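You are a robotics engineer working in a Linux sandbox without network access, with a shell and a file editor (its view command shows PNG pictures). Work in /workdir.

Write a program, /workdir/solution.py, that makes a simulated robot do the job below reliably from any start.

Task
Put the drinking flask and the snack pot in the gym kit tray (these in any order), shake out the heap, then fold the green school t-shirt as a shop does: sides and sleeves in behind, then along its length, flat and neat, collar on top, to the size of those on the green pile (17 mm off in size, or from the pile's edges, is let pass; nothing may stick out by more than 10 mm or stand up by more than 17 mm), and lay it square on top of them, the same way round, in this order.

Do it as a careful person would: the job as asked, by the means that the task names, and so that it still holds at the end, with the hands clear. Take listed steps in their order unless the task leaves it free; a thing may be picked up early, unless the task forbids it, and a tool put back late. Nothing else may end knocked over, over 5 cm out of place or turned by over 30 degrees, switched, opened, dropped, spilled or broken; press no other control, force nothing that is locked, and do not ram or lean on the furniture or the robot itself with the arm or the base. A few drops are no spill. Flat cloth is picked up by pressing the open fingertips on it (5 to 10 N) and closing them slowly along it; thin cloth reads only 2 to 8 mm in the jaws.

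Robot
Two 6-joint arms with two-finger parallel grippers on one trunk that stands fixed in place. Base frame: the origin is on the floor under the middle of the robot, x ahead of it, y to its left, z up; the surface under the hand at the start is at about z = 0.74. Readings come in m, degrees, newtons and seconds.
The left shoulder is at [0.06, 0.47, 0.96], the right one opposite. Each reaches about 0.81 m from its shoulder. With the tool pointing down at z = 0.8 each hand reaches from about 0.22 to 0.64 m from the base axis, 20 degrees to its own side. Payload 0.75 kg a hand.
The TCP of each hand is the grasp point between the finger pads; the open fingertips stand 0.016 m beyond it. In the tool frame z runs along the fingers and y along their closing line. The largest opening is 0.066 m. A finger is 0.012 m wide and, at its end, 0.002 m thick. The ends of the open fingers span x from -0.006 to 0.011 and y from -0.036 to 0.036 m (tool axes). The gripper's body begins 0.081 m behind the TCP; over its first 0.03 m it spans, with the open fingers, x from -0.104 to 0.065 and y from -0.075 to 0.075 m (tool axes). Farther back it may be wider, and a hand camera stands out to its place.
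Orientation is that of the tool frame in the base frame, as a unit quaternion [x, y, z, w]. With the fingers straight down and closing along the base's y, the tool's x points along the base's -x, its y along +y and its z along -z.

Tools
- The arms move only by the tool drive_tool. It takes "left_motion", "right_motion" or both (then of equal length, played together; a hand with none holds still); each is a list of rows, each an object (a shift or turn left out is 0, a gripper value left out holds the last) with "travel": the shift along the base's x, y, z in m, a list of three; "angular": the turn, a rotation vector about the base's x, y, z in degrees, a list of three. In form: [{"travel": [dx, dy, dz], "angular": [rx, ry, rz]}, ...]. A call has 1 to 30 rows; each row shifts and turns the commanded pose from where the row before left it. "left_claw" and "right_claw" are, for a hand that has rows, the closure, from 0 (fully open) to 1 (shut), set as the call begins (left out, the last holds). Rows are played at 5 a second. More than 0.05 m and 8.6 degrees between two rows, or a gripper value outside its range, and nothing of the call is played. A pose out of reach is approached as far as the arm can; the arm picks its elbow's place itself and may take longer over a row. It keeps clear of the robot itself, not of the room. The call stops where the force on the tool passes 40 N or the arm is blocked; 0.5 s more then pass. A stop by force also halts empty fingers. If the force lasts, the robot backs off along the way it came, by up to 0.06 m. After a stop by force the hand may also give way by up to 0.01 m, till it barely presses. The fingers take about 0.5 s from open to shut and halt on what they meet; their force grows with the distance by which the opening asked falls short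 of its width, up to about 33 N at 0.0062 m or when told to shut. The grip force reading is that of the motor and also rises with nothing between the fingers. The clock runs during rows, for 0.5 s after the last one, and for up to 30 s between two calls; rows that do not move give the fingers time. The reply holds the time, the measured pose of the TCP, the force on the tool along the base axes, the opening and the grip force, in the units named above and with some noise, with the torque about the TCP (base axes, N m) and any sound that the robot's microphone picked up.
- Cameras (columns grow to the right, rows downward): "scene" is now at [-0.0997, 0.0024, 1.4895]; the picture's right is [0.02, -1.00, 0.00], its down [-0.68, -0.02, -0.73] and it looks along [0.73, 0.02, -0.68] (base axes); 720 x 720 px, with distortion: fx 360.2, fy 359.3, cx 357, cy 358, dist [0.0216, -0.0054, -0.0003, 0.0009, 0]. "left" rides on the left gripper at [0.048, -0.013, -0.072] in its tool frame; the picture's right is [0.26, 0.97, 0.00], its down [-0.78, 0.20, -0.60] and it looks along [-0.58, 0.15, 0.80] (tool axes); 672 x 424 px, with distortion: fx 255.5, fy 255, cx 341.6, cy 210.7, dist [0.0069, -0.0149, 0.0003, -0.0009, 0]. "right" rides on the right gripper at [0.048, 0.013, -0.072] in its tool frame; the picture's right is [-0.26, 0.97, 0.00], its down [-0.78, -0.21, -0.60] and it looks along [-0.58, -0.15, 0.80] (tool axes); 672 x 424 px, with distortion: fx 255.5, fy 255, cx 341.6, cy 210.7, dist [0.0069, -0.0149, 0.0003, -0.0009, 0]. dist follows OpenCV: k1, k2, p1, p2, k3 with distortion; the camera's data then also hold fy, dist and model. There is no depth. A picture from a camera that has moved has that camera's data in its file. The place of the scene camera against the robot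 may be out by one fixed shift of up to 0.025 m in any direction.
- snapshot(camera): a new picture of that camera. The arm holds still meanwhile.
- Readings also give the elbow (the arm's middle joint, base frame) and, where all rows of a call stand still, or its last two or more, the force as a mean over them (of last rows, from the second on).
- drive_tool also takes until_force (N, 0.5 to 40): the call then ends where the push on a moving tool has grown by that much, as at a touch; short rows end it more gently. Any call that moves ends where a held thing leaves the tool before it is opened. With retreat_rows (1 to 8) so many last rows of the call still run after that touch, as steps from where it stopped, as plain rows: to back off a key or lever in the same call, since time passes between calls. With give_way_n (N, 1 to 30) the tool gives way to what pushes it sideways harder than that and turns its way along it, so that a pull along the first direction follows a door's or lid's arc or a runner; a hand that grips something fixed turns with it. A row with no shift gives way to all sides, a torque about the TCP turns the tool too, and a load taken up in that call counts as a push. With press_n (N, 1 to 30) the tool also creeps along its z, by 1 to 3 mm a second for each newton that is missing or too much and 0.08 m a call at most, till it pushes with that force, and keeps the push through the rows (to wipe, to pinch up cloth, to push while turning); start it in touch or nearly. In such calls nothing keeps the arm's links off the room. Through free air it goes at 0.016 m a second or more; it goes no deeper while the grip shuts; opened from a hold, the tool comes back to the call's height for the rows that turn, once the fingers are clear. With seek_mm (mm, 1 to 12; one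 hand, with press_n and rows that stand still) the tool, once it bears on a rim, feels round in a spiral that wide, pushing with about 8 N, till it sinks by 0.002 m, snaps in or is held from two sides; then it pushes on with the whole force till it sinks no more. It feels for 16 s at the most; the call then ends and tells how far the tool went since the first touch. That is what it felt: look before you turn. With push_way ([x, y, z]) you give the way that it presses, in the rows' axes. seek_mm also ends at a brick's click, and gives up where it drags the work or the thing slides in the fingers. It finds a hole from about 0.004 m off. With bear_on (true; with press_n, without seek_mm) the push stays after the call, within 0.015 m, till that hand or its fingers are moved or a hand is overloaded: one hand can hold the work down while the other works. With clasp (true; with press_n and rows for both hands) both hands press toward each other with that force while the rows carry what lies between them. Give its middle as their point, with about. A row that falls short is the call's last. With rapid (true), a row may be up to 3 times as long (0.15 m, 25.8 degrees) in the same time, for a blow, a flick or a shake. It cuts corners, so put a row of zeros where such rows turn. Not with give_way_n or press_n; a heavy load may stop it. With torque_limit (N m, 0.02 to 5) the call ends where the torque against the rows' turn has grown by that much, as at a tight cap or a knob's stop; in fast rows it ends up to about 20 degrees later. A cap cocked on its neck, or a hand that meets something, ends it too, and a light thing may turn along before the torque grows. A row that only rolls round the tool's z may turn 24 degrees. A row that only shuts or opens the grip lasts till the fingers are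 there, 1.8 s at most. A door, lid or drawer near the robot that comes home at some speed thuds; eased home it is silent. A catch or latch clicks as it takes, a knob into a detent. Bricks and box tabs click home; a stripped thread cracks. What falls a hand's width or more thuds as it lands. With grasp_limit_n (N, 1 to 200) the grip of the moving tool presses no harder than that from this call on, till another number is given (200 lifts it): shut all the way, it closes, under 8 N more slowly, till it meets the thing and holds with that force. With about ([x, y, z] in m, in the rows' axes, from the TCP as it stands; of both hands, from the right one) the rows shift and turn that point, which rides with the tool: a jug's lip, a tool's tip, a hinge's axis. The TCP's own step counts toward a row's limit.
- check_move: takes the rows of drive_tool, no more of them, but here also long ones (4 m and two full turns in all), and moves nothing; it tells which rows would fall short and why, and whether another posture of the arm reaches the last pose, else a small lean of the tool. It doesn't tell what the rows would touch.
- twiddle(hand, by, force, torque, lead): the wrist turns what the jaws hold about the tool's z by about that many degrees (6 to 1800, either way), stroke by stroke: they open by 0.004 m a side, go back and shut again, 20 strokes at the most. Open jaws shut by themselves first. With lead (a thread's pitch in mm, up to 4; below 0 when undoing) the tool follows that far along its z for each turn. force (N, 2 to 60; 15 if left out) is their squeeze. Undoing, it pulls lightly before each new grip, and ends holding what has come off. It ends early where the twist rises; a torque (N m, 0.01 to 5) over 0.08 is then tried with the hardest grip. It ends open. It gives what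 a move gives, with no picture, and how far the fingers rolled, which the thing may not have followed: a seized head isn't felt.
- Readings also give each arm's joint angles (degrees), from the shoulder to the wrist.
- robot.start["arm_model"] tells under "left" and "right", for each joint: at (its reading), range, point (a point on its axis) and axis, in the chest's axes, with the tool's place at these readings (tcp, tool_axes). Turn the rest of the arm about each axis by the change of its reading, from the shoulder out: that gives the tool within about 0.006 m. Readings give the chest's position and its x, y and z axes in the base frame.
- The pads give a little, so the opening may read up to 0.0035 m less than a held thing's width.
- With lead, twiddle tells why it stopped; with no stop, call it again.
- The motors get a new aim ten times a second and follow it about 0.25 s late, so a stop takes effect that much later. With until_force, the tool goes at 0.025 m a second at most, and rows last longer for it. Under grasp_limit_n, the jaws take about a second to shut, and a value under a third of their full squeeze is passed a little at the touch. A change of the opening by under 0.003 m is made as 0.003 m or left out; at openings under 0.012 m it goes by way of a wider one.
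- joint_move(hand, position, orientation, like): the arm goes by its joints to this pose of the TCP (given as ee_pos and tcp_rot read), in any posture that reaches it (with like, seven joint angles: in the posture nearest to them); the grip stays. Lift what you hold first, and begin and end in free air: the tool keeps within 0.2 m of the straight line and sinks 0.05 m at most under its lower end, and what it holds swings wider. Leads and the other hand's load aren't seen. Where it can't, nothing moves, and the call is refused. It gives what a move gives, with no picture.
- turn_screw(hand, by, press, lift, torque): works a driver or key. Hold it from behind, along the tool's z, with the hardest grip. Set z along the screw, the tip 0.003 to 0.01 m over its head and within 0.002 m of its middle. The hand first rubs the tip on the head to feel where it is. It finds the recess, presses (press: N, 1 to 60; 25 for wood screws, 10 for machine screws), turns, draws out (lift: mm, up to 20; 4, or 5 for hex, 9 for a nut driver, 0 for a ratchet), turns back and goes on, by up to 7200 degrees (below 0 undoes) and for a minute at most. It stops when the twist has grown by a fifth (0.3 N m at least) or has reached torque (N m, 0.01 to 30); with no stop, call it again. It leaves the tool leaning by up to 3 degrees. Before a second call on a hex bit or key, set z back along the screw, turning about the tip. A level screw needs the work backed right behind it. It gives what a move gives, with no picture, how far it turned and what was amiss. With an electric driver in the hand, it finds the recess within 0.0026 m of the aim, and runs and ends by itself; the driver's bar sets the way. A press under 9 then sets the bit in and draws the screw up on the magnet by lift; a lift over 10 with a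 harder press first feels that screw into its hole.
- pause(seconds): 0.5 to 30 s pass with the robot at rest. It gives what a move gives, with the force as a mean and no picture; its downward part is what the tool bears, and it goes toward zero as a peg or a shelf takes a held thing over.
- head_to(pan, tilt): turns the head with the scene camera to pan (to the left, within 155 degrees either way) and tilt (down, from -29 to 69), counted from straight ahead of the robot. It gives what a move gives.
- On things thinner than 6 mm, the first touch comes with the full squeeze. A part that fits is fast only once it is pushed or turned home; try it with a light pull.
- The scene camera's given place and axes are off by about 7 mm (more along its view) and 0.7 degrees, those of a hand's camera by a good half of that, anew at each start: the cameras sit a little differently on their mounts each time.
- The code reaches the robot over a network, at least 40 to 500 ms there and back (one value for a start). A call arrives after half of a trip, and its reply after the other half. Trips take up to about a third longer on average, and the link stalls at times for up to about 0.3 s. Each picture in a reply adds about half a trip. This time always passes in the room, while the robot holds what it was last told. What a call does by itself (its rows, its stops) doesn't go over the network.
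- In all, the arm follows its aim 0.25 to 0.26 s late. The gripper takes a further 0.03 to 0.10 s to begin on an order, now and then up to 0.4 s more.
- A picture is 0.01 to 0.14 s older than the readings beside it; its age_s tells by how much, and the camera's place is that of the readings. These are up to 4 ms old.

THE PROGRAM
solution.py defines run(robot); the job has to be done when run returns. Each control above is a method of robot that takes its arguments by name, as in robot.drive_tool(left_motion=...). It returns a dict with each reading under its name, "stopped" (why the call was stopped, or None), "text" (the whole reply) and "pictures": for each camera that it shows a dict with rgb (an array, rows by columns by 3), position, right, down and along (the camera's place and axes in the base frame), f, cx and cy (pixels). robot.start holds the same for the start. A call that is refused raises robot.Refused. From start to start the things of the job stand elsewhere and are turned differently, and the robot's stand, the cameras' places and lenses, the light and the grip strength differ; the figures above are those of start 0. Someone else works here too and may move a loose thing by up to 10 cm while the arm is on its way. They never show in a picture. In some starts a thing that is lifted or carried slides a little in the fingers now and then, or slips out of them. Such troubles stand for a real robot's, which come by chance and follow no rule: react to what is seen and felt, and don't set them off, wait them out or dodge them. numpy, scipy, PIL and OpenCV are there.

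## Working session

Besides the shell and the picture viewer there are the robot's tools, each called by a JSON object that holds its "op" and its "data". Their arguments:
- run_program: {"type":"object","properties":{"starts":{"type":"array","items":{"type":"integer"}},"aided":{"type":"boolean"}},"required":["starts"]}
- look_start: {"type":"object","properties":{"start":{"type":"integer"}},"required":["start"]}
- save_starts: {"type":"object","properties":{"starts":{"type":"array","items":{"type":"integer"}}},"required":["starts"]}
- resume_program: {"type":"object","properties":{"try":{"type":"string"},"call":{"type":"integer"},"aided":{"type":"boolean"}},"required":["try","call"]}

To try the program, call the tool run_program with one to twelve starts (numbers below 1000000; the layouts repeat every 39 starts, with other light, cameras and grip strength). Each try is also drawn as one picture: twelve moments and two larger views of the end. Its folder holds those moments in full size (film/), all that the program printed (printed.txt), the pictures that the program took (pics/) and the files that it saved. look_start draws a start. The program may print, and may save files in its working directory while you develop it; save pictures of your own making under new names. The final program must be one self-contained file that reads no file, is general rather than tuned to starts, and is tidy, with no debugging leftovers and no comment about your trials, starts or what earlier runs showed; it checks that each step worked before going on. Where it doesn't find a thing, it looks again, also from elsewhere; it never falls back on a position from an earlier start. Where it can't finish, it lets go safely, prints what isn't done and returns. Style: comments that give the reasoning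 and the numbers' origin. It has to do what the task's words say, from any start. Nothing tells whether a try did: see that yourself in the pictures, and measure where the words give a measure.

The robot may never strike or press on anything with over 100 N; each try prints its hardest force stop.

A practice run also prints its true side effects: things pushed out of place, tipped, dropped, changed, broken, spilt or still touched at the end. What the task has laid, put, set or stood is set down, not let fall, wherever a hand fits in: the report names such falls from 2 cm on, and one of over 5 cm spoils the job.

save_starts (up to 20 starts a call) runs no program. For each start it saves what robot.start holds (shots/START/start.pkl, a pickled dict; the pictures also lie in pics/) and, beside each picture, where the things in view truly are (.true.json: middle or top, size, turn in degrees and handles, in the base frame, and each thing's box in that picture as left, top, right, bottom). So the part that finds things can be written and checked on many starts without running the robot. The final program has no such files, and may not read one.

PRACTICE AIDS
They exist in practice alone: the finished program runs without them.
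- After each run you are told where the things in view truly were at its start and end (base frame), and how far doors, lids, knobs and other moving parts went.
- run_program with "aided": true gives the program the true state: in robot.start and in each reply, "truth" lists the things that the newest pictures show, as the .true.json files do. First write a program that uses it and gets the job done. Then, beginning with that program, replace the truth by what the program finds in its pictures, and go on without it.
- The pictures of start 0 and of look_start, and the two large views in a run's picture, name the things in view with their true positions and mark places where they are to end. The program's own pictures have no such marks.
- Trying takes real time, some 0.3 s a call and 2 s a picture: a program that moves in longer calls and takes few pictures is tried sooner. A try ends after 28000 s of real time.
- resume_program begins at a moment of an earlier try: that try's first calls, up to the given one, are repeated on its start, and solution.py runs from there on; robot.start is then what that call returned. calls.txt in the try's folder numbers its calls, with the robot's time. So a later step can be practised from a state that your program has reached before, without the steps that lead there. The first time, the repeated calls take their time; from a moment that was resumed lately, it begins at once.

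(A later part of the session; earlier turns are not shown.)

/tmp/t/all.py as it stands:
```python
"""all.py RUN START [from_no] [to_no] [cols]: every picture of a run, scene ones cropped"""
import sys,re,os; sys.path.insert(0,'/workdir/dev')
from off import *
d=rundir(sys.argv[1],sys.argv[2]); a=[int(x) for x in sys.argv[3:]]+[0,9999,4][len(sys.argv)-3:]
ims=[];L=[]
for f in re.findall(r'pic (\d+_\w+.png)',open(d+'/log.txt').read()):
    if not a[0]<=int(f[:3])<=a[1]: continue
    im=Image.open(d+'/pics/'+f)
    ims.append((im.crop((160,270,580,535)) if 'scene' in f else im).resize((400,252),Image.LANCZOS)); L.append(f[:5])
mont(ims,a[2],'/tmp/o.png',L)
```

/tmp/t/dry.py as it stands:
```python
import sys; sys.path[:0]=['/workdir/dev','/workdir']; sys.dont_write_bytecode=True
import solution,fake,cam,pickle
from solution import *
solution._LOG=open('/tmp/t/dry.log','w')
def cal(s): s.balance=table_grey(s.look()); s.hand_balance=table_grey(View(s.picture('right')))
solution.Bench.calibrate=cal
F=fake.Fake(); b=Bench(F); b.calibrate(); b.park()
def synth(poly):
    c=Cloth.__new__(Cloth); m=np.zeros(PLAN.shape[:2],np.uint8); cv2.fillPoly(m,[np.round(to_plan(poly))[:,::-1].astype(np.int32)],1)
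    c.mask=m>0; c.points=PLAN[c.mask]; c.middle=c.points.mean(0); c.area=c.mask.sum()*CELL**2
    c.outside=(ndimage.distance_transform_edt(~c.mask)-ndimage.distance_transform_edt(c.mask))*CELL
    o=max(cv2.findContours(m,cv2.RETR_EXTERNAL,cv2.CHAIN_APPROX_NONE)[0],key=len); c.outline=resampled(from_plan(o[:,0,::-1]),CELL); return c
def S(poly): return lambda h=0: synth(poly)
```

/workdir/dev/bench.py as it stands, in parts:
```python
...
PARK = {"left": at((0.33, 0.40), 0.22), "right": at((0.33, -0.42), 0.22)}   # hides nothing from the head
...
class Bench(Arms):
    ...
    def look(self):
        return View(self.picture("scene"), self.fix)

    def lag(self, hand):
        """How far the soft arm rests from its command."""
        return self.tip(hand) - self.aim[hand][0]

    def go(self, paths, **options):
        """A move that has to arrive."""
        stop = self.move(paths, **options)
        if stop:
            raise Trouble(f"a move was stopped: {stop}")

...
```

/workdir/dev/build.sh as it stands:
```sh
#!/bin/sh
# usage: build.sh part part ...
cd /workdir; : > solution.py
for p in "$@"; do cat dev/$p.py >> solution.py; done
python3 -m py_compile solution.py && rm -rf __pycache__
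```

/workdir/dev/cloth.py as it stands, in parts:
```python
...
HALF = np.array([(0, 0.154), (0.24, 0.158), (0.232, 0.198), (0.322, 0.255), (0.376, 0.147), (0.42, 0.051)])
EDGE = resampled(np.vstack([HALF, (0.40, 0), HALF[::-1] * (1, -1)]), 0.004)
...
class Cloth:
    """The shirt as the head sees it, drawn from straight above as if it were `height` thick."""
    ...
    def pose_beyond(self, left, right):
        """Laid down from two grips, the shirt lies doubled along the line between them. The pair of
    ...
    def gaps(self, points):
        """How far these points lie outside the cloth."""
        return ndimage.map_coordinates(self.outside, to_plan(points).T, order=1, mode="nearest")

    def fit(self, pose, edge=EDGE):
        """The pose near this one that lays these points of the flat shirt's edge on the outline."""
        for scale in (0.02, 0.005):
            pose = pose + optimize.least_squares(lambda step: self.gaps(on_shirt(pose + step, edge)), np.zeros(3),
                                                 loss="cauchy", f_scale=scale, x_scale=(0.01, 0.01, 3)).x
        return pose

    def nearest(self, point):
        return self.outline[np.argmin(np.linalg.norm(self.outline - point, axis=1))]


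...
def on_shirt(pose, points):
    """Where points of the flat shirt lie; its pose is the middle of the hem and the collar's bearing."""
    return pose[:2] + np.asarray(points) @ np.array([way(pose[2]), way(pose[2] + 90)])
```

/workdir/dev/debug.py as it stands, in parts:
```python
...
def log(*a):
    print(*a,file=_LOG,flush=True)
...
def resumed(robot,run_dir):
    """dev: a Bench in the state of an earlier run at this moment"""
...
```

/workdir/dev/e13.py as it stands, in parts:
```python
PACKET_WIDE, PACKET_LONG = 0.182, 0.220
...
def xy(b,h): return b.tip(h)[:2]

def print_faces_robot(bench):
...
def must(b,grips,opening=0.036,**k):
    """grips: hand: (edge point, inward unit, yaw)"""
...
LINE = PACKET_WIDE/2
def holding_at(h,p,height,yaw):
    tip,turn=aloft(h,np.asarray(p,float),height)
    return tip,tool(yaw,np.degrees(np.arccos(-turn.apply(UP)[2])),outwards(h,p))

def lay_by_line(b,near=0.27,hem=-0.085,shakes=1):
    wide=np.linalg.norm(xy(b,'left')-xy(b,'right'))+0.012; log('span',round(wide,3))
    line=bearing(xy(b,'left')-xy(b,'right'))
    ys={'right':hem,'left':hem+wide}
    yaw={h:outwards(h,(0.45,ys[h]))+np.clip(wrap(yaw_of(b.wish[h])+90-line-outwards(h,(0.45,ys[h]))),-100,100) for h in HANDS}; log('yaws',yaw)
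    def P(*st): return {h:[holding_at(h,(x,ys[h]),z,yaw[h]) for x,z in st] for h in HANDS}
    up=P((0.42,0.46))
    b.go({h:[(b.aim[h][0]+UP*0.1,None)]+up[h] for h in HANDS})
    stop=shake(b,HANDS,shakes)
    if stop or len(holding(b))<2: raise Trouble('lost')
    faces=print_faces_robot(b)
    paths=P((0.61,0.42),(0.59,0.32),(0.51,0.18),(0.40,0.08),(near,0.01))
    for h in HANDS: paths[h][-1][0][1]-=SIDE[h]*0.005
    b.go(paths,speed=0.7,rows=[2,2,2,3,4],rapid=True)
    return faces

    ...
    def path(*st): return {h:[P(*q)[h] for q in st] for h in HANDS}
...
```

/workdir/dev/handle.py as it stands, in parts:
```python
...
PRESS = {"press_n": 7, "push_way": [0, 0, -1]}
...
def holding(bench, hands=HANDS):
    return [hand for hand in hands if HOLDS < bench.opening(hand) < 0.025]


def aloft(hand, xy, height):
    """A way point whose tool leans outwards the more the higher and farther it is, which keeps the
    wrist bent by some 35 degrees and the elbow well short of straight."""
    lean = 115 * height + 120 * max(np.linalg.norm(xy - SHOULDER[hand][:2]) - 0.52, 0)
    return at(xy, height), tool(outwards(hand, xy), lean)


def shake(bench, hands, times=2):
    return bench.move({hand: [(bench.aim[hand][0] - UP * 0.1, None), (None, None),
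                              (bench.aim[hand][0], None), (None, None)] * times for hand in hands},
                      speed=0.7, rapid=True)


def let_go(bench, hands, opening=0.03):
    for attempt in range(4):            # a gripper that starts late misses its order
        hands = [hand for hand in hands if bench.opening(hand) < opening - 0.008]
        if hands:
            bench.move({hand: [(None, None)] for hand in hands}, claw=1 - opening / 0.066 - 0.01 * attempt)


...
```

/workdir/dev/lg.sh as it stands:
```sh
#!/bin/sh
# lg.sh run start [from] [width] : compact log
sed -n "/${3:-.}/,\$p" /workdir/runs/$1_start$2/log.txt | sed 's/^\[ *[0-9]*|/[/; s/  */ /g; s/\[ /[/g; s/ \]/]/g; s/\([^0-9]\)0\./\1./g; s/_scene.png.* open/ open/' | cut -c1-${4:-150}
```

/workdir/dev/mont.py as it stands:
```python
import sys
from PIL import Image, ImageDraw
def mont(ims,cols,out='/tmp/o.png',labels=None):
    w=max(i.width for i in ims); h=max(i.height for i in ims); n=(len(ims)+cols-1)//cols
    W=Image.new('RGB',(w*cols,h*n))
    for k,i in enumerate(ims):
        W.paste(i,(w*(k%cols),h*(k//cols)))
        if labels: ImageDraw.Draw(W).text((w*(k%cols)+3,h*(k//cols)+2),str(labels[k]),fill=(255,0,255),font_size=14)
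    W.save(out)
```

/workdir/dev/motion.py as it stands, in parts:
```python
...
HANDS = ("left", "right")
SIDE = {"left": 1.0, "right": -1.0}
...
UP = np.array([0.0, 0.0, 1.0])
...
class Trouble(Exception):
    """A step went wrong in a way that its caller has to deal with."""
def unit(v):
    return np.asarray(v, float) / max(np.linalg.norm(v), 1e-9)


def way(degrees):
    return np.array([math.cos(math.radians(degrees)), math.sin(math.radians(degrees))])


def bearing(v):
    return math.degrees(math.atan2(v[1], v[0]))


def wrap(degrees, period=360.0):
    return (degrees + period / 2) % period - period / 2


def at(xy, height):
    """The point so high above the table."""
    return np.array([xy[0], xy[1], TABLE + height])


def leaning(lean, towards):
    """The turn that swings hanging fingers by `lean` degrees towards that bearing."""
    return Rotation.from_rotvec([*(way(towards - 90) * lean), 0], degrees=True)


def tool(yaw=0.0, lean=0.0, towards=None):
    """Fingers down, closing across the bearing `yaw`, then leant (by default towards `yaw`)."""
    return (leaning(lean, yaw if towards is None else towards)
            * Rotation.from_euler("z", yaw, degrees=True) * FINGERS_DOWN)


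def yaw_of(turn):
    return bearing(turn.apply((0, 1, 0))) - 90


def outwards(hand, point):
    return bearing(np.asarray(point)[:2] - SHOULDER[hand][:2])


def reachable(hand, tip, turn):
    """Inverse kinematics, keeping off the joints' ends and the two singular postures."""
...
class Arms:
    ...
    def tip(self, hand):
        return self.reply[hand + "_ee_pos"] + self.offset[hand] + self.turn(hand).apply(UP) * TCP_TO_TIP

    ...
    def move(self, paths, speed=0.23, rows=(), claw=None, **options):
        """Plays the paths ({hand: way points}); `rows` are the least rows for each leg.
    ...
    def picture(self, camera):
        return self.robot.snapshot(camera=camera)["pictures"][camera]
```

View /tmp/o.png

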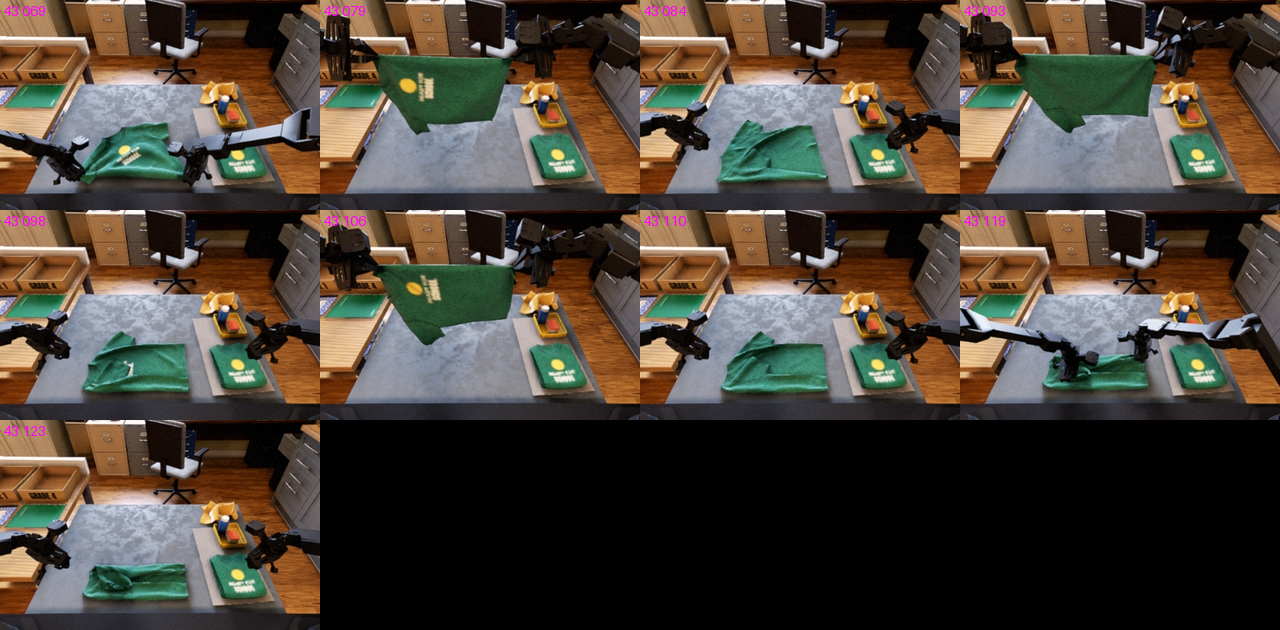

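```bash
cd /workdir; python3 - <<'E'
s=open('dev/e13.py').read()
head=s[:s.index('def lay_by_line')]
open('dev/e15.py','w').write(head+'''
NEAR,FAR=1,-1
def line_paths(b,ys):
    line=bearing(xy(b,'left')-xy(b,'right'))
    yaw={h:outwards(h,(0.45,ys[h]))+np.clip(wrap(yaw_of(b.wish[h])+90-line-outwards(h,(0.45,ys[h]))),-100,100) for h in HANDS}
    return lambda *st: {h:[holding_at(h,(x,ys[h]),z,yaw[h]) for x,z in st] for h in HANDS}

def wipe_off(b,outward):
    let_go(b,HANDS,0.014)
    b.go({h:[(b.aim[h][0]+np.r_[outward*0.025,0.022],None),(b.aim[h][0]+np.r_[outward*0.025,0.09],None),aloft(h,np.array([0.33,0.34*SIDE[h]+0.02]),0.15)] for h in HANDS})

def lay_by_line(b,hem):
    wide=np.linalg.norm(xy(b,'left')-xy(b,'right'))+0.012; log('span',round(wide,3))
    P=line_paths(b,{'right':hem,'left':hem+wide})
    up=P((0.42,0.46))
    b.go({h:[(b.aim[h][0]+UP*0.1,None)]+up[h] for h in HANDS})
    stop=shake(b,HANDS,1)
    if stop or len(holding(b))<2: raise Trouble('lost')
    free=NEAR if print_faces_robot(b) else FAR
    if free==FAR: paths=P((0.63,0.42),(0.61,0.32),(0.52,0.18),(0.40,0.07),(0.285,0.01))
    else: paths=P((0.26,0.42),(0.28,0.32),(0.37,0.18),(0.49,0.07),(0.605,0.01))
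    for h in HANDS: paths[h][-1][0][1]-=SIDE[h]*0.005
    b.go(paths,speed=0.7,rows=[2,2,2,3,4],rapid=True)
    held={h:xy(b,h) for h in HANDS}
    wipe_off(b,np.array([free,0.]))
    return free,held

def flat_pose(c,held,free):
    line=unit(held['left']-held['right']); yaw=bearing(line)
    pose=np.r_[held['right']-line*0.015+way(yaw+90)*LINE*free,yaw]
    edge=EDGE[EDGE[:,1]*free>0.03-LINE]
    pose=c.fit(pose,edge); gaps=c.gaps(on_shirt(pose,edge))
    log('FLAT',np.round(pose,3),'bad',np.mean(np.abs(gaps)>0.012).round(2),np.abs(gaps).max().round(3),'sun',len(c.sun),len(c.sun) and np.round((c.sun.mean(0)-pose[:2])@axes(pose[2]).T,3),'area',round(c.area,4))
    return pose

def line_grips(c,pose,v):
    grips={}
    for h,u,s in (('right',0.0,1),('left',0.40,-1)):
        along=way(pose[2])*s; run=on_shirt(pose,(u,v))+np.arange(-0.03,0.04,0.001)[:,None]*along
        grips[h]=(run[np.argmax(c.gaps(run)<0)],along,bearing(along))
    return grips

def axes(yaw): return np.array([way(yaw),way(yaw+90)])
def extent(cloth,yaw):
    uv=cloth.points@axes(yaw).T
    return np.percentile(uv,0.3,axis=0),np.percentile(uv,99.7,axis=0),uv

def tuck(b,c,pose):
    A=axes(pose[2]); uv=(c.points-pose[:2])@A.T
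    near=[np.percentile(uv[np.abs(uv[:,0]-u)<0.03][:,1],99.5) for u in (0.04,0.12,0.2,0.28,0.35)]; log('near crease',np.round(near,3))
    must(b,line_grips(c,pose,np.mean(near)-PACKET_WIDE),opening=0.04); b.look()
    start={h:xy(b,h) for h in HANDS}
    def P(*st): return {h:[holding_at(h,start[h]+A[1]*d-A[0]*SIDE[h]*-0.003,z,yaw_of(b.wish[h])) for d,z in st] for h in HANDS}
    b.go(P((0.03,0.10),(0.10,0.18),(0.20,0.20)),speed=0.18); b.look()
    b.go(P((0.17,0.15),(0.085,0.06),(0.0,0.01)),speed=0.2); b.look()
    wipe_off(b,-A[1])

def carry(b,see,yaw,pile):
    cloth=see(0.01); lo,hi,uv=extent(cloth,yaw); A=axes(yaw); h='right'
    u=hi[0]-0.227; v=np.percentile(uv[np.abs(uv[:,0]-u)<0.05][:,1],(0.5,99.5)); log('STRIP',np.round(lo,3),np.round(hi,3),np.round(hi-lo,3),v.round(3))
    spot=np.array([u,v.mean()])@A; g=yaw-90
    turn=next(t for t in (tool(g,l) for l in range(0,46,2)) if reachable(h,at(spot,-0.01),t))
    b.go({h:[(at(spot,0.1),turn),(at(spot,0.04),None)]},claw=1-0.05/0.066)
    b.move({h:[(at(spot,0.012)-b.lag(h),None)]},speed=0.06)
    b.move({h:[(None,None)]},rows=[6],**PRESS)
    b.move({h:[(None,None)]},claw=1); b.picture(h); b.look()
    if not holding(b,[h]): raise Trouble('missed crease')
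    b.aim[h]=(np.r_[b.aim[h][0][:2],b.tip(h)[2]-0.008],b.aim[h][1])
    b.go({h:[(at(spot,0.12),None)]},speed=0.12); b.look()
    b.go({h:[(at(spot,0.22),None),(at((spot[0],-0.04),0.32),None)]},speed=0.15); b.look()
    e=pile[2]-90; tilt=math.degrees(math.acos(-turn.apply(UP)[2])); log('tilt',tilt)
    def P(a,up,lean=0): return at(pile[:2]+way(pile[2])*a,0.048+up),leaning(lean,pile[2])*tool(e,tilt)
    b.go({h:[P(0.135,0.27)],'left':[(at((0.38,0.0),0.12),tool(-90,35))]},speed=0.15); b.look(); b.picture('left')
    b.go({h:[P(0.125,0.17),P(0.075,0.14,10)]},speed=0.1); b.picture('left')
    b.go({h:[P(0.015,0.10,20)]},speed=0.1); b.picture('left')
    b.go({h:[P(-0.045,0.055,28),P(-0.088,0.012,30)]},speed=0.1); b.look(); b.picture('left')
    let_go(b,[h],0.02)
    back=b.aim[h][0]-b.turn(h).apply(UP)*0.06
    b.go({h:[(back,None),(back+UP*0.06,None),(PARK[h]+(-0.03,-0.13,0.03),tool())]},speed=0.15); b.look(); b.picture('left')

def fold(b,see,pile):
    was=None
    for k in range(4):
        free,held=lay_by_line(b,pile[1]+0.165)
        c=see(); pose=flat_pose(c,held,free)
        if free==FAR and was==NEAR: break
        must(b,line_grips(c,pose,LINE*free),opening=0.04); was=free
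    tuck(b,c,pose); carry(b,see,pose[2],pile)

@guarded
def run(robot):
    b=resumed(robot,'015_start43'); pile=np.array([0.373,-0.312,6.0])
    def see(h=0.005): return Cloth(b.look(),b.balance,pile,h)
    c=see(); pose,misfit=c.pose_beyond(xy(b,'left'),xy(b,'right')); log('found',round(misfit,4),np.round(pose,3))
    let_go(b,['left'])
    p=c.nearest(on_shirt(pose,(0.40,-LINE))); d=unit(xy(b,'right')-p)
    must(b,{'left':(p,d,bearing(d))},opening=0.04)
    fold(b,see,pile)
''')
E
dev/build.sh motion camera things bench stow cloth handle debug e15
cat > /tmp/t/d15.py <<'E'
exec(open('/tmp/t/dry.py').read())
def half(pose,free):
    P=np.vstack([HALF,(0.40,0),HALF[::-1]*(1,-1)]); P[:,1]=np.maximum(P[:,1]*free,-LINE)*free; return on_shirt(np.array(pose),P)
polys=[half((.52,-.16,90),1),half((.365,-.16,90),-1),[(.27,-.16),(.45,-.16),(.45,.26),(.27,.26)]]
def see(h=0):
    c=synth(np.array(polys.pop(0))); c.sun=np.zeros((0,2)); return c
faces=[True,False]; solution.print_faces_robot=lambda b: faces.pop(0)
must(b,{'left':(np.array([.53,.17]),way(-130),-130),'right':(np.array([.25,-.12]),way(40),40)})
fold(b,see,np.array([.373,-.312,6]))
E
cd /tmp/t && python3 d15.py; sed 's/^\[ *0|//; s/ F=[^]]*\]//g; s/e=[^]]*\] //g; s/  */ /g' dry.log | grep -v pic
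```

```text
 2.6] park L [0.33 0.4 0.96] l=0 w=66.0 R [ 0.33 -0.42 0.96] l=0 w=66.0 
 5.6] pinch L [0.52 0.158 0.77 ] l=0 w=36.0 R [ 0.262 -0.11 0.77 ] l=0 w=36.0 
 6.8] pinch L [0.52 0.158 0.748] l=0 w=36.0 R [ 0.262 -0.11 0.748] l=0 w=36.0 
 8.6] pinch L [0.52 0.158 0.748] l=0 w=36.0 R [ 0.262 -0.11 0.748] l=0 w=36.0 
 9.6] pinch L [0.52 0.158 0.748] l=0 w=3.0 R [ 0.262 -0.11 0.748] l=0 w=3.0 
span 0.383
 12.8] lay_by_line L [0.42 0.236 1.208] l=53 w=3.0 R [ 0.42 -0.147 1.208] l=53 w=3.0 
 14.4] shake L [0.42 0.236 1.208] l=53 w=3.0 R [ 0.42 -0.147 1.208] l=53 w=3.0 
 17.8] lay_by_line L [0.605 0.231 0.758] l=10 w=3.0 R [ 0.605 -0.142 0.758] l=15 w=3.0 
 18.8] let_go L [0.605 0.231 0.758] l=10 w=14.0 R [ 0.605 -0.142 0.758] l=15 w=14.0 
 22.4] wipe_off L [0.33 0.36 0.898] l=17 w=14.0 R [ 0.33 -0.32 0.898] l=17 w=14.0 
FLAT [ 0.519 -0.161 90.02 ] bad 0.0 0.003 sun 0 0 area 0.1087
 25.6] pinch R [ 0.428 -0.145 0.778] l=0 w=40.0 L [0.428 0.224 0.778] l=0 w=40.0 
 27.0] pinch R [ 0.428 -0.145 0.748] l=0 w=40.0 L [0.428 0.224 0.748] l=0 w=40.0 
 28.8] pinch R [ 0.428 -0.145 0.748] l=0 w=40.0 L [0.428 0.224 0.748] l=0 w=40.0 
 29.8] pinch R [ 0.428 -0.145 0.748] l=0 w=3.0 L [0.428 0.224 0.748] l=0 w=3.0 
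span 0.381
 32.8] lay_by_line L [0.42 0.234 1.208] l=53 w=3.0 R [ 0.42 -0.147 1.208] l=53 w=3.0 
 34.4] shake L [0.42 0.234 1.208] l=53 w=3.0 R [ 0.42 -0.147 1.208] l=53 w=3.0 
 37.8] lay_by_line L [0.285 0.229 0.758] l=1 w=3.0 R [ 0.285 -0.142 0.758] l=1 w=3.0 
 38.8] let_go L [0.285 0.229 0.758] l=1 w=14.0 R [ 0.285 -0.142 0.758] l=1 w=14.0 
 42.0] wipe_off L [0.33 0.36 0.898] l=17 w=14.0 R [ 0.33 -0.32 0.898] l=17 w=14.0 
FLAT [ 0.365 -0.16 89.823] bad 0.0 0.003 sun 0 0 area 0.109
near crease [0.091 0.091 0.091 0.092 0.092]
 45.2] pinch R [ 0.455 -0.145 0.778] l=0 w=40.0 L [0.457 0.226 0.778] l=0 w=40.0 
 46.6] pinch R [ 0.455 -0.145 0.748] l=0 w=40.0 L [0.457 0.226 0.748] l=0 w=40.0 
 48.4] pinch R [ 0.455 -0.145 0.748] l=0 w=40.0 L [0.457 0.226 0.748] l=0 w=40.0 
 49.4] pinch R [ 0.455 -0.145 0.748] l=0 w=3.0 L [0.457 0.226 0.748] l=0 w=3.0 
 52.0] tuck L [0.257 0.23 0.948] l=23 w=3.0 R [ 0.255 -0.147 0.948] l=23 w=3.0 
 54.6] tuck L [0.457 0.229 0.758] l=1 w=3.0 R [ 0.455 -0.148 0.758] l=1 w=3.0 
 55.6] let_go L [0.457 0.229 0.758] l=1 w=14.0 R [ 0.455 -0.148 0.758] l=1 w=14.0 
 58.8] wipe_off L [0.33 0.36 0.898] l=17 w=14.0 R [ 0.33 -0.32 0.898] l=17 w=14.0 
STRIP [-0.159 -0.45 ] [ 0.261 -0.27 ] [0.42 0.181] [-0.45 -0.27]
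 61.6] carry R [0.36 0.033 0.788] l=0 w=50.0 
 63.0] carry R [0.36 0.033 0.752] l=0 w=50.0 
 65.0] carry R [0.36 0.033 0.752] l=0 w=50.0 
 66.0] carry R [0.36 0.033 0.752] l=0 w=3.0 
 67.8] carry R [0.36 0.033 0.868] l=3 w=3.0 
 70.4] carry R [ 0.36 -0.04 1.068] l=7 w=3.0 
tilt 0.0
 73.8] carry R [ 0.507 -0.298 1.066] l=0 w=3.0 L [0.38 0. 0.868] l=35 w=14.0 
 76.4] carry R [ 0.448 -0.304 0.936] l=10 w=3.0 
 78.0] carry R [ 0.388 -0.31 0.896] l=20 w=3.0 
 80.4] carry R [ 0.285 -0.321 0.808] l=21 w=3.0 
 81.4] let_go R [ 0.285 -0.321 0.808] l=21 w=20.0 
 85.2] carry R [ 0.3 -0.55 0.998] l=0 w=20.0 
```

```bash
cd /workdir; sed -i "s/'left':\[(at((0.38,0.0),0.12),tool(-90,35))\]},speed=0.15)/'left':[(at((0.38,-0.02),0.12),tool(-90,35))]},speed=0.15,claw={'left':0})/" dev/e15.py; dev/build.sh motion camera things bench stow cloth handle debug e15; cd /tmp/t && python3 d15.py; tail -2 dry.log | cut -c1-100
```

```text
  pic ?
  pic ?
```

{"op": "resume_program", "data": {"try": "015_start43", "call": 53, "aided": true}}

```text
start 43: the program ran to its end; ended at 190 s after 53 calls; force stops 0; side effects: gym tee is still touched; picture: runs/021_start43/film.png
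truly, at the start (base frame, m): drinking flask middle [0.646, -0.21, 0.797], turned -85.0 degrees; gym tray top [0.614, -0.34, 0.75], turned -85.0 degrees; snack pot middle [0.558, -0.217, 0.762], turned -85.0 degrees; green school t-shirt middle [0.463, 0.159, 0.772], its own corners (two of the hem, then the upper outer ends) [[0.384, 0.155, 0.741], [0.456, 0.163, 0.741], [0.512, 0.061, 0.741], [0.408, 0.236, 0.741]], the middle of its top edge [0.547, 0.137, 0.745], 20% lying open; folded green t-shirt middle [0.373, -0.312, 0.777], turned -84.0 degrees; folded green t-shirt middle [0.385, -0.304, 0.756], turned -87.0 degrees; pile board middle [0.473, -0.299, 0.743], turned -85.0 degrees; gym kit tray middle [0.614, -0.34, 0.761], turned -85.0 degrees
truly, at the end (base frame, m): drinking flask middle [0.648, -0.31, 0.801], turned -85.0 degrees; gym tray top [0.614, -0.34, 0.75], turned -85.0 degrees; snack pot middle [0.598, -0.351, 0.766], turned -85.0 degrees; green school t-shirt middle [0.454, -0.306, 0.814], its own corners (two of the hem, then the upper outer ends) [[0.483, -0.285, 0.792], [0.398, -0.31, 0.789], [0.523, -0.273, 0.747], [0.492, -0.31, 0.788]], the middle of its top edge [0.561, -0.303, 0.766], 21% lying open; folded green t-shirt middle [0.373, -0.312, 0.777], turned -84.0 degrees; folded green t-shirt middle [0.385, -0.304, 0.756], turned -87.0 degrees; pile board middle [0.473, -0.299, 0.743], turned -85.0 degrees; gym kit tray middle [0.614, -0.34, 0.761], turned -85.0 degrees
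ERR Trouble('no smooth way for the wrist')
```

```bash
cd /workdir; dev/lg.sh 021 43 . 150 | grep -v '_left\|_right\|let_go'; python3 /tmp/t/all.py 021 43
```

```text
resume at 87.6 ['arm_model', 'chest axes', 'chest position', 'clock']
 pic 069 open .67 top .778
found .0037 [1.7200e-01 -1.4000e-02 3.8288e+01]
[92.7] pinch L [.534 .154 .773] e=[-1 2 3] l=1 F=[1 0 3] w=40.3
[93.9] pinch L [.533 .154 .743] e=[-4 4 -2] l=0 F=[-12 8 4] w=40.3
[95.5] pinch L [.537 .151 .742] e=[0 1 -3] l=1 F=[-12 8 10] w=39.8
[101.1] pinch L [.538 .15 .741] e=[1 0 -4] l=1 F=[-8 7 8] w=3.8
span .394
[104.2] lay_by_line L [.423 .245 1.193] e=[3 -3 -7] l=52 F=[2 -1 -1] w=3.6 R [.422 -.144 1.187] e=[2 3 -13] l=50 F=[1 1 -3] w=3.1
[105.5] shake L [.42 .246 1.199] e=[0 -1 -1] l=53 F=[-5 3 -6] w=3.6 R [.418 -.145 1.195] e=[-2 2 -5] l=51 F=[-5 -3 -6] w=2.9
 pic 079 open .17 top 1.213
sun cells 290
[109.0] lay_by_line L [.599 .243 .749] e=[-6 0 -1] l=10 F=[-12 4 2] w=3.6 R [.601 -.144 .747] e=[-4 -2 -3] l=13 F=[-14 -8 3] w=2.9
[113.8] wipe_off L [.33 .358 .893] e=[0 -2 3] l=17 F=[6 -3 -2] w=13.7 R [.331 -.318 .89] e=[1 2 0] l=17 F=[7 4 -1] w=13.9
 pic 084 open .83 top .765
FLAT [.463 -.129 79.762] bad .09 .021 sun 313 [.307 -.] area .1232
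[118.4] pinch R [.376 -.099 .774] e=[0 -1 4] l=1 F=[1 1 3] w=39.8 L [.44 .27 .777] e=[-2 1 7] l=2 F=[1 -1 3] w=39.6
[119.6] pinch R [.376 -.098 .748] e=[1 -2 4] l=1 F=[1 1 4] w=39.8 L [.441 .27 .746] e=[-2 1 5] l=2 F=[0 -1 3] w=39.6
[121.2] pinch R [.377 -.097 .742] e=[2 0 -3] l=1 F=[-3 -3 14] w=39.6 L [.444 .268 .741] e=[0 0 0] l=1 F=[-5 2 13] w=39.1
[126.8] pinch R [.378 -.096 .742] e=[3 1 -3] l=1 F=[0 0 12] w=3.6 L [.446 .268 .741] e=[2 -1 0] l=1 F=[-2 1 11] w=3.8
span .381
[129.9] lay_by_line L [.423 .231 1.189] e=[3 -3 -11] l=50 F=[1 -1 -3] w=3.6 R [.424 -.142 1.184] e=[4 5 -16] l=50 F=[2 2 -3] w=3.6
[131.5] shake L [.419 .233 1.196] e=[-1 -1 -4] l=51 F=[-4 2 -7] w=3.6 R [.419 -.145 1.194] e=[-1 2 -6] l=52 F=[-2 -2 -1] w=3.6
 pic 093 open .14 top 1.213
sun cells 0
[134.9] lay_by_line L [.285 .229 .755] e=[0 0 5] l=1 F=[0 0 3] w=3.6 R [.286 -.142 .753] e=[1 0 3] l=1 F=[1 1 4] w=3.4
[144.4] wipe_off L [.327 .358 .891] e=[-3 -2 1] l=17 F=[7 -3 -1] w=13.7 R [.329 -.32 .889] e=[-1 0 -1] l=17 F=[8 4 -1] w=14.4
 pic 098 open .77 top .763
FLAT [.373 -.151 93.639] bad .01 .014 sun 242 [.304 .002] area .112
near crease [.102 .092 .088 .089 .098]
[148.5] pinch R [.46 -.135 .771] e=[-1 -1 1] l=1 F=[0 -1 3] w=40.3 L [.434 .247 .774] e=[-2 1 4] l=1 F=[0 -1 3] w=39.6
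[149.7] pinch R [.461 -.135 .748] e=[-1 -2 1] l=1 F=[-1 -1 3] w=40.3 L [.434 .248 .745] e=[-6 2 1] l=2 F=[-6 3 4] w=39.6
[151.3] pinch R [.463 -.134 .742] e=[1 0 -5] l=1 F=[-6 -6 13] w=40.3 L [.437 .246 .741] e=[-2 0 -4] l=1 F=[-6 4 12] w=39.6
[157.0] pinch R [.464 -.132 .742] e=[3 1 -6] l=1 F=[3 2 13] w=4.3 L [.438 .245 .741] e=[-1 -2 -3] l=1 F=[-4 2 11] w=4.3
 pic 104 open .74 top .763
[159.7] tuck L [.238 .234 .942] e=[0 -1 2] l=22 F=[3 -4 -1] w=3.6 R [.264 -.148 .936] e=[-1 0 -4] l=22 F=[5 8 0] w=3.8
 pic 106 open .27 top .96
[162.3] tuck L [.432 .249 .752] e=[-6 2 2] l=1 F=[-7 4 3] w=3.6 R [.46 -.137 .749] e=[-5 -2 -1] l=2 F=[-8 -7 2] w=4.1
 pic 108 open .51 top .767
[166.3] wipe_off L [.328 .359 .891] e=[-2 -1 1] l=17 F=[5 -3 -1] w=13.7 R [.33 -.319 .89] e=[0 1 0] l=17 F=[6 4 -1] w=14.2
 pic 111 open .51 top .765
STRIP [-.179 -.46] [.24 -.281] [.419 .179] [-.455 -.285]
[169.2] carry R [.368 .035 .78] e=[-1 -1 0] l=4 F=[0 -2 3] w=50.2
[170.4] carry R [.368 .036 .751] e=[-1 -2 -1] l=4 F=[-3 -7 4] w=50.2
[172.2] carry R [.369 .037 .742] e=[0 0 -10] l=5 F=[-6 -12 10] w=50.4
[177.8] carry R [.371 .04 .742] e=[2 2 -10] l=5 F=[-4 -8 8] w=4.8
 pic 118 open .46 top .77
[180.0] carry R [.367 .033 .84] e=[-1 -3 -20] l=5 F=[4 7 -5] w=4.3
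 pic 120 open .35 top .859
[182.6] carry R [.371 -.035 1.045] e=[3 5 -15] l=8 F=[9 14 4] w=4.3
 pic 122 open .13 top 1.064
tilt 3.99999999999995
[186.0] carry R [.508 -.297 1.057] e=[0 1 -1] l=5 F=[-14 -6 -7] w=4.3 L [.377 -.015 .857] e=[-3 5 -3] l=35 F=[-8 7 0] w=65.8
 pic 124 open .14 top 1.075
[188.7] carry R [.447 -.304 .922] e=[-1 1 -6] l=10 F=[9 5 -1] w=4.3
[190.3] carry R [.387 -.311 .886] e=[-1 0 -2] l=20 F=[8 4 -2] w=4.3
Traceback (most recent call last):
 File "solution.py", line 884, in run
 try: f(robot)
 ~^^^^^^^
 File "solution.py", line 1039, in run
 fold(b,see,pile)
 ~~~~^^^^^^^^^^^^
 File "solution.py", line 1029, in fold
 tuck(b,c,pose); carry(b,see,pose[2],pile)
 ~~~~~^^^^^^^^^^^^^^^^^^^^
 File "solution.py", line 1017, in carry
 b.go({h:[P(-.045,.055,28),P(-.088,.012,30)]},speed=.1); b.look(); b.picture('left')
 ~~~~^^^^^^^^^^^^^^^^^^^^^^^^^^^^^^^^^^^^^^^^^^^^^^^^^^^^^^^
 File "solution.py", line 428, in go
 stop = self.move(paths, **options)
 File "solution.py", line 857, in _lmove
 stop=_move(s,paths,*a,**k); r=s.reply
 File "solution.py", line 173, in move
 poses, wish = self.plan(paths, speed, rows, options.get("rapid", False))
 ~~~~~~~~~^^^^^^^^^^^^^^^^^^^^^^^^^^^^^^^^^^^^^^^^^^^^^^^^^
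 File "solution.py", line 154, in plan
 raise Trouble("no smooth way for the wrist")
<run_path>.Trouble: no smooth way for the wrist
```

View /tmp/o.png

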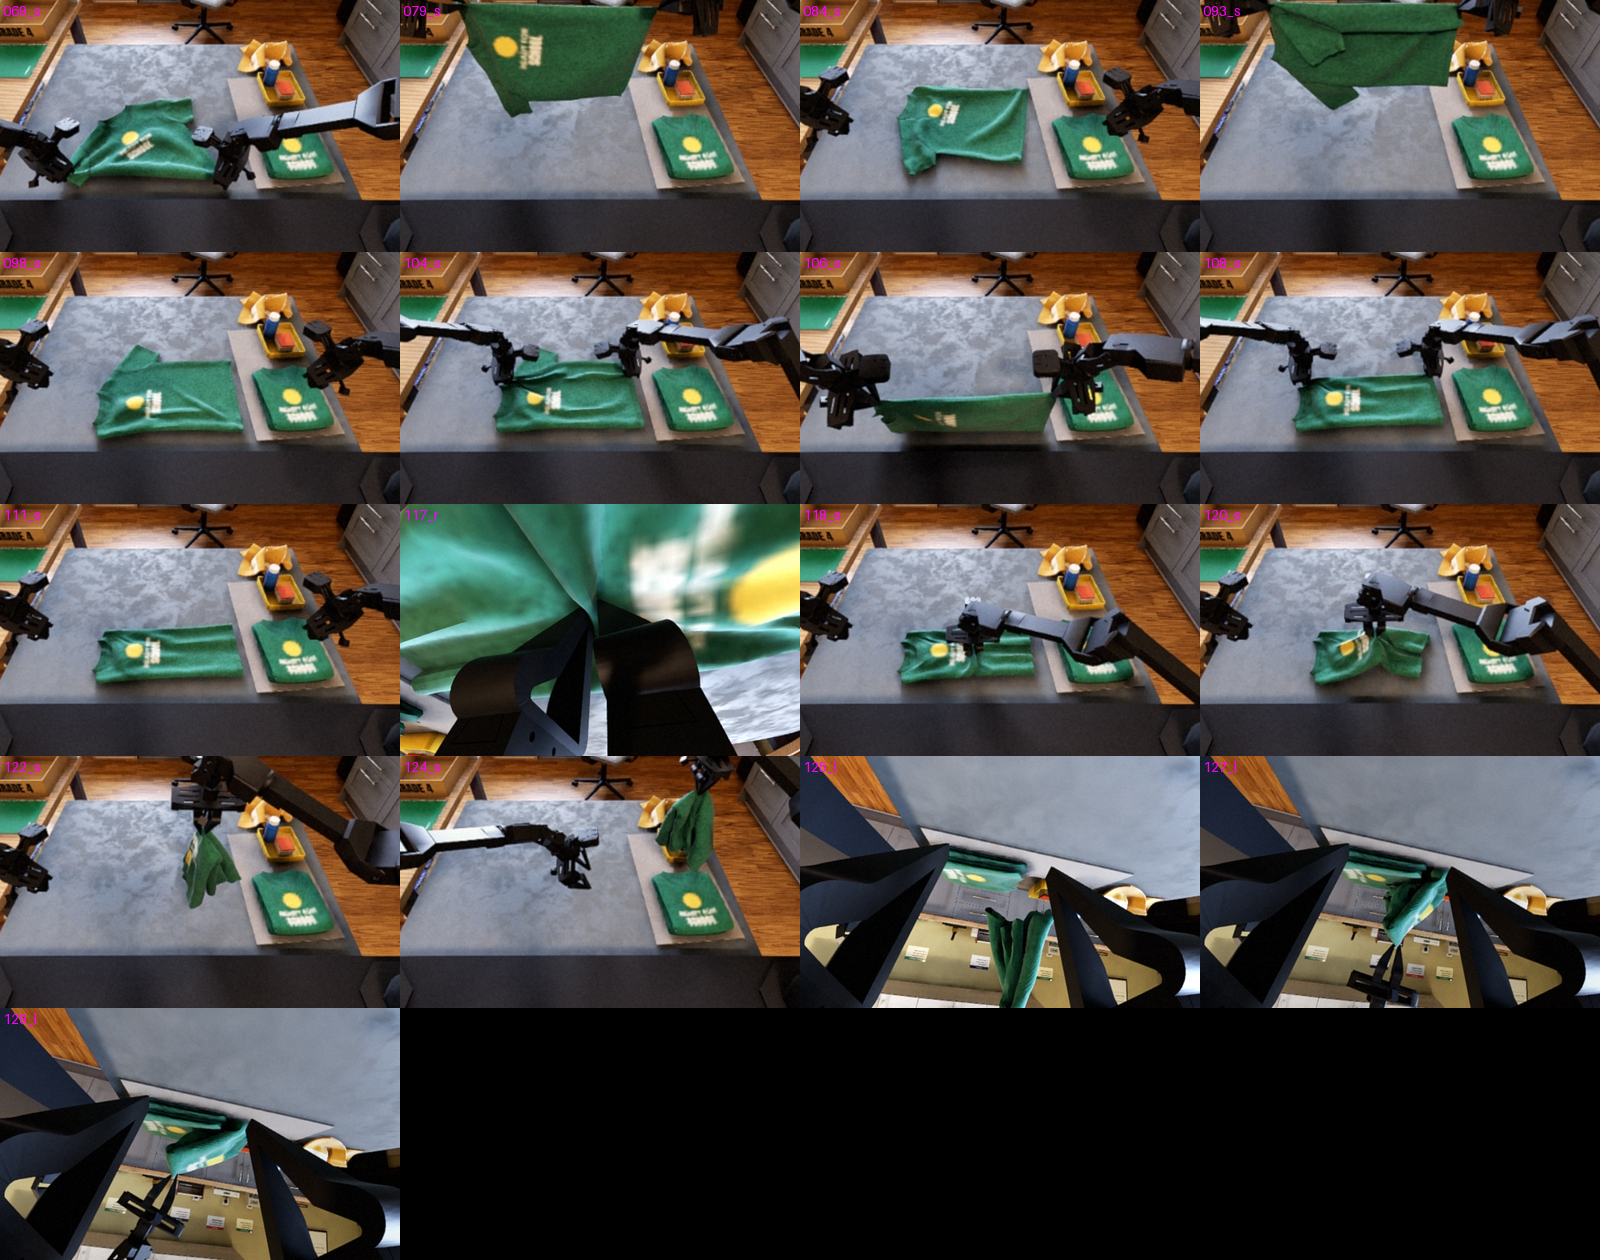

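```bash
cd /workdir; python3 - <<'E'
import sys; sys.path.insert(0,'dev')
from off import *
ims=[];L=[]
for r,f,box in (('019','150',(290,370,470,520)),('019','152',(290,360,470,510)),('019','154',(240,230,480,430)),('019','157',(220,230,460,430)),('019','160',(380,200,620,400)),('019','162',(390,350,570,500)),('021','120',(270,370,450,520)),('021','122',(270,270,510,470))):
    ims.append(Image.open(f'runs/{r}_start43/pics/{f}_scene.png').crop(box).resize((384,320),Image.LANCZOS).point(lambda v:255*(v/255)**.7)); L.append(r+' '+f)
mont(ims,4,'/tmp/o.png',L)
E
sed -n 55,75p runs/021_start43/calls.txt | cut -c1-170
```

```text
55 89.5 s drive_tool
56 92.7 s drive_tool
57 93.9 s drive_tool
58 95.5 s drive_tool
59 101.1 s drive_tool
60 104.2 s drive_tool
61 105.5 s drive_tool
62 105.7 s snapshot
63 109.0 s drive_tool
64 110.0 s drive_tool
65 113.8 s drive_tool
66 113.9 s snapshot
67 118.4 s drive_tool
68 119.6 s drive_tool
69 121.2 s drive_tool
70 126.8 s drive_tool
71 129.9 s drive_tool
72 131.5 s drive_tool
73 131.6 s snapshot
74 134.9 s drive_tool
75 141.4 s drive_tool
```

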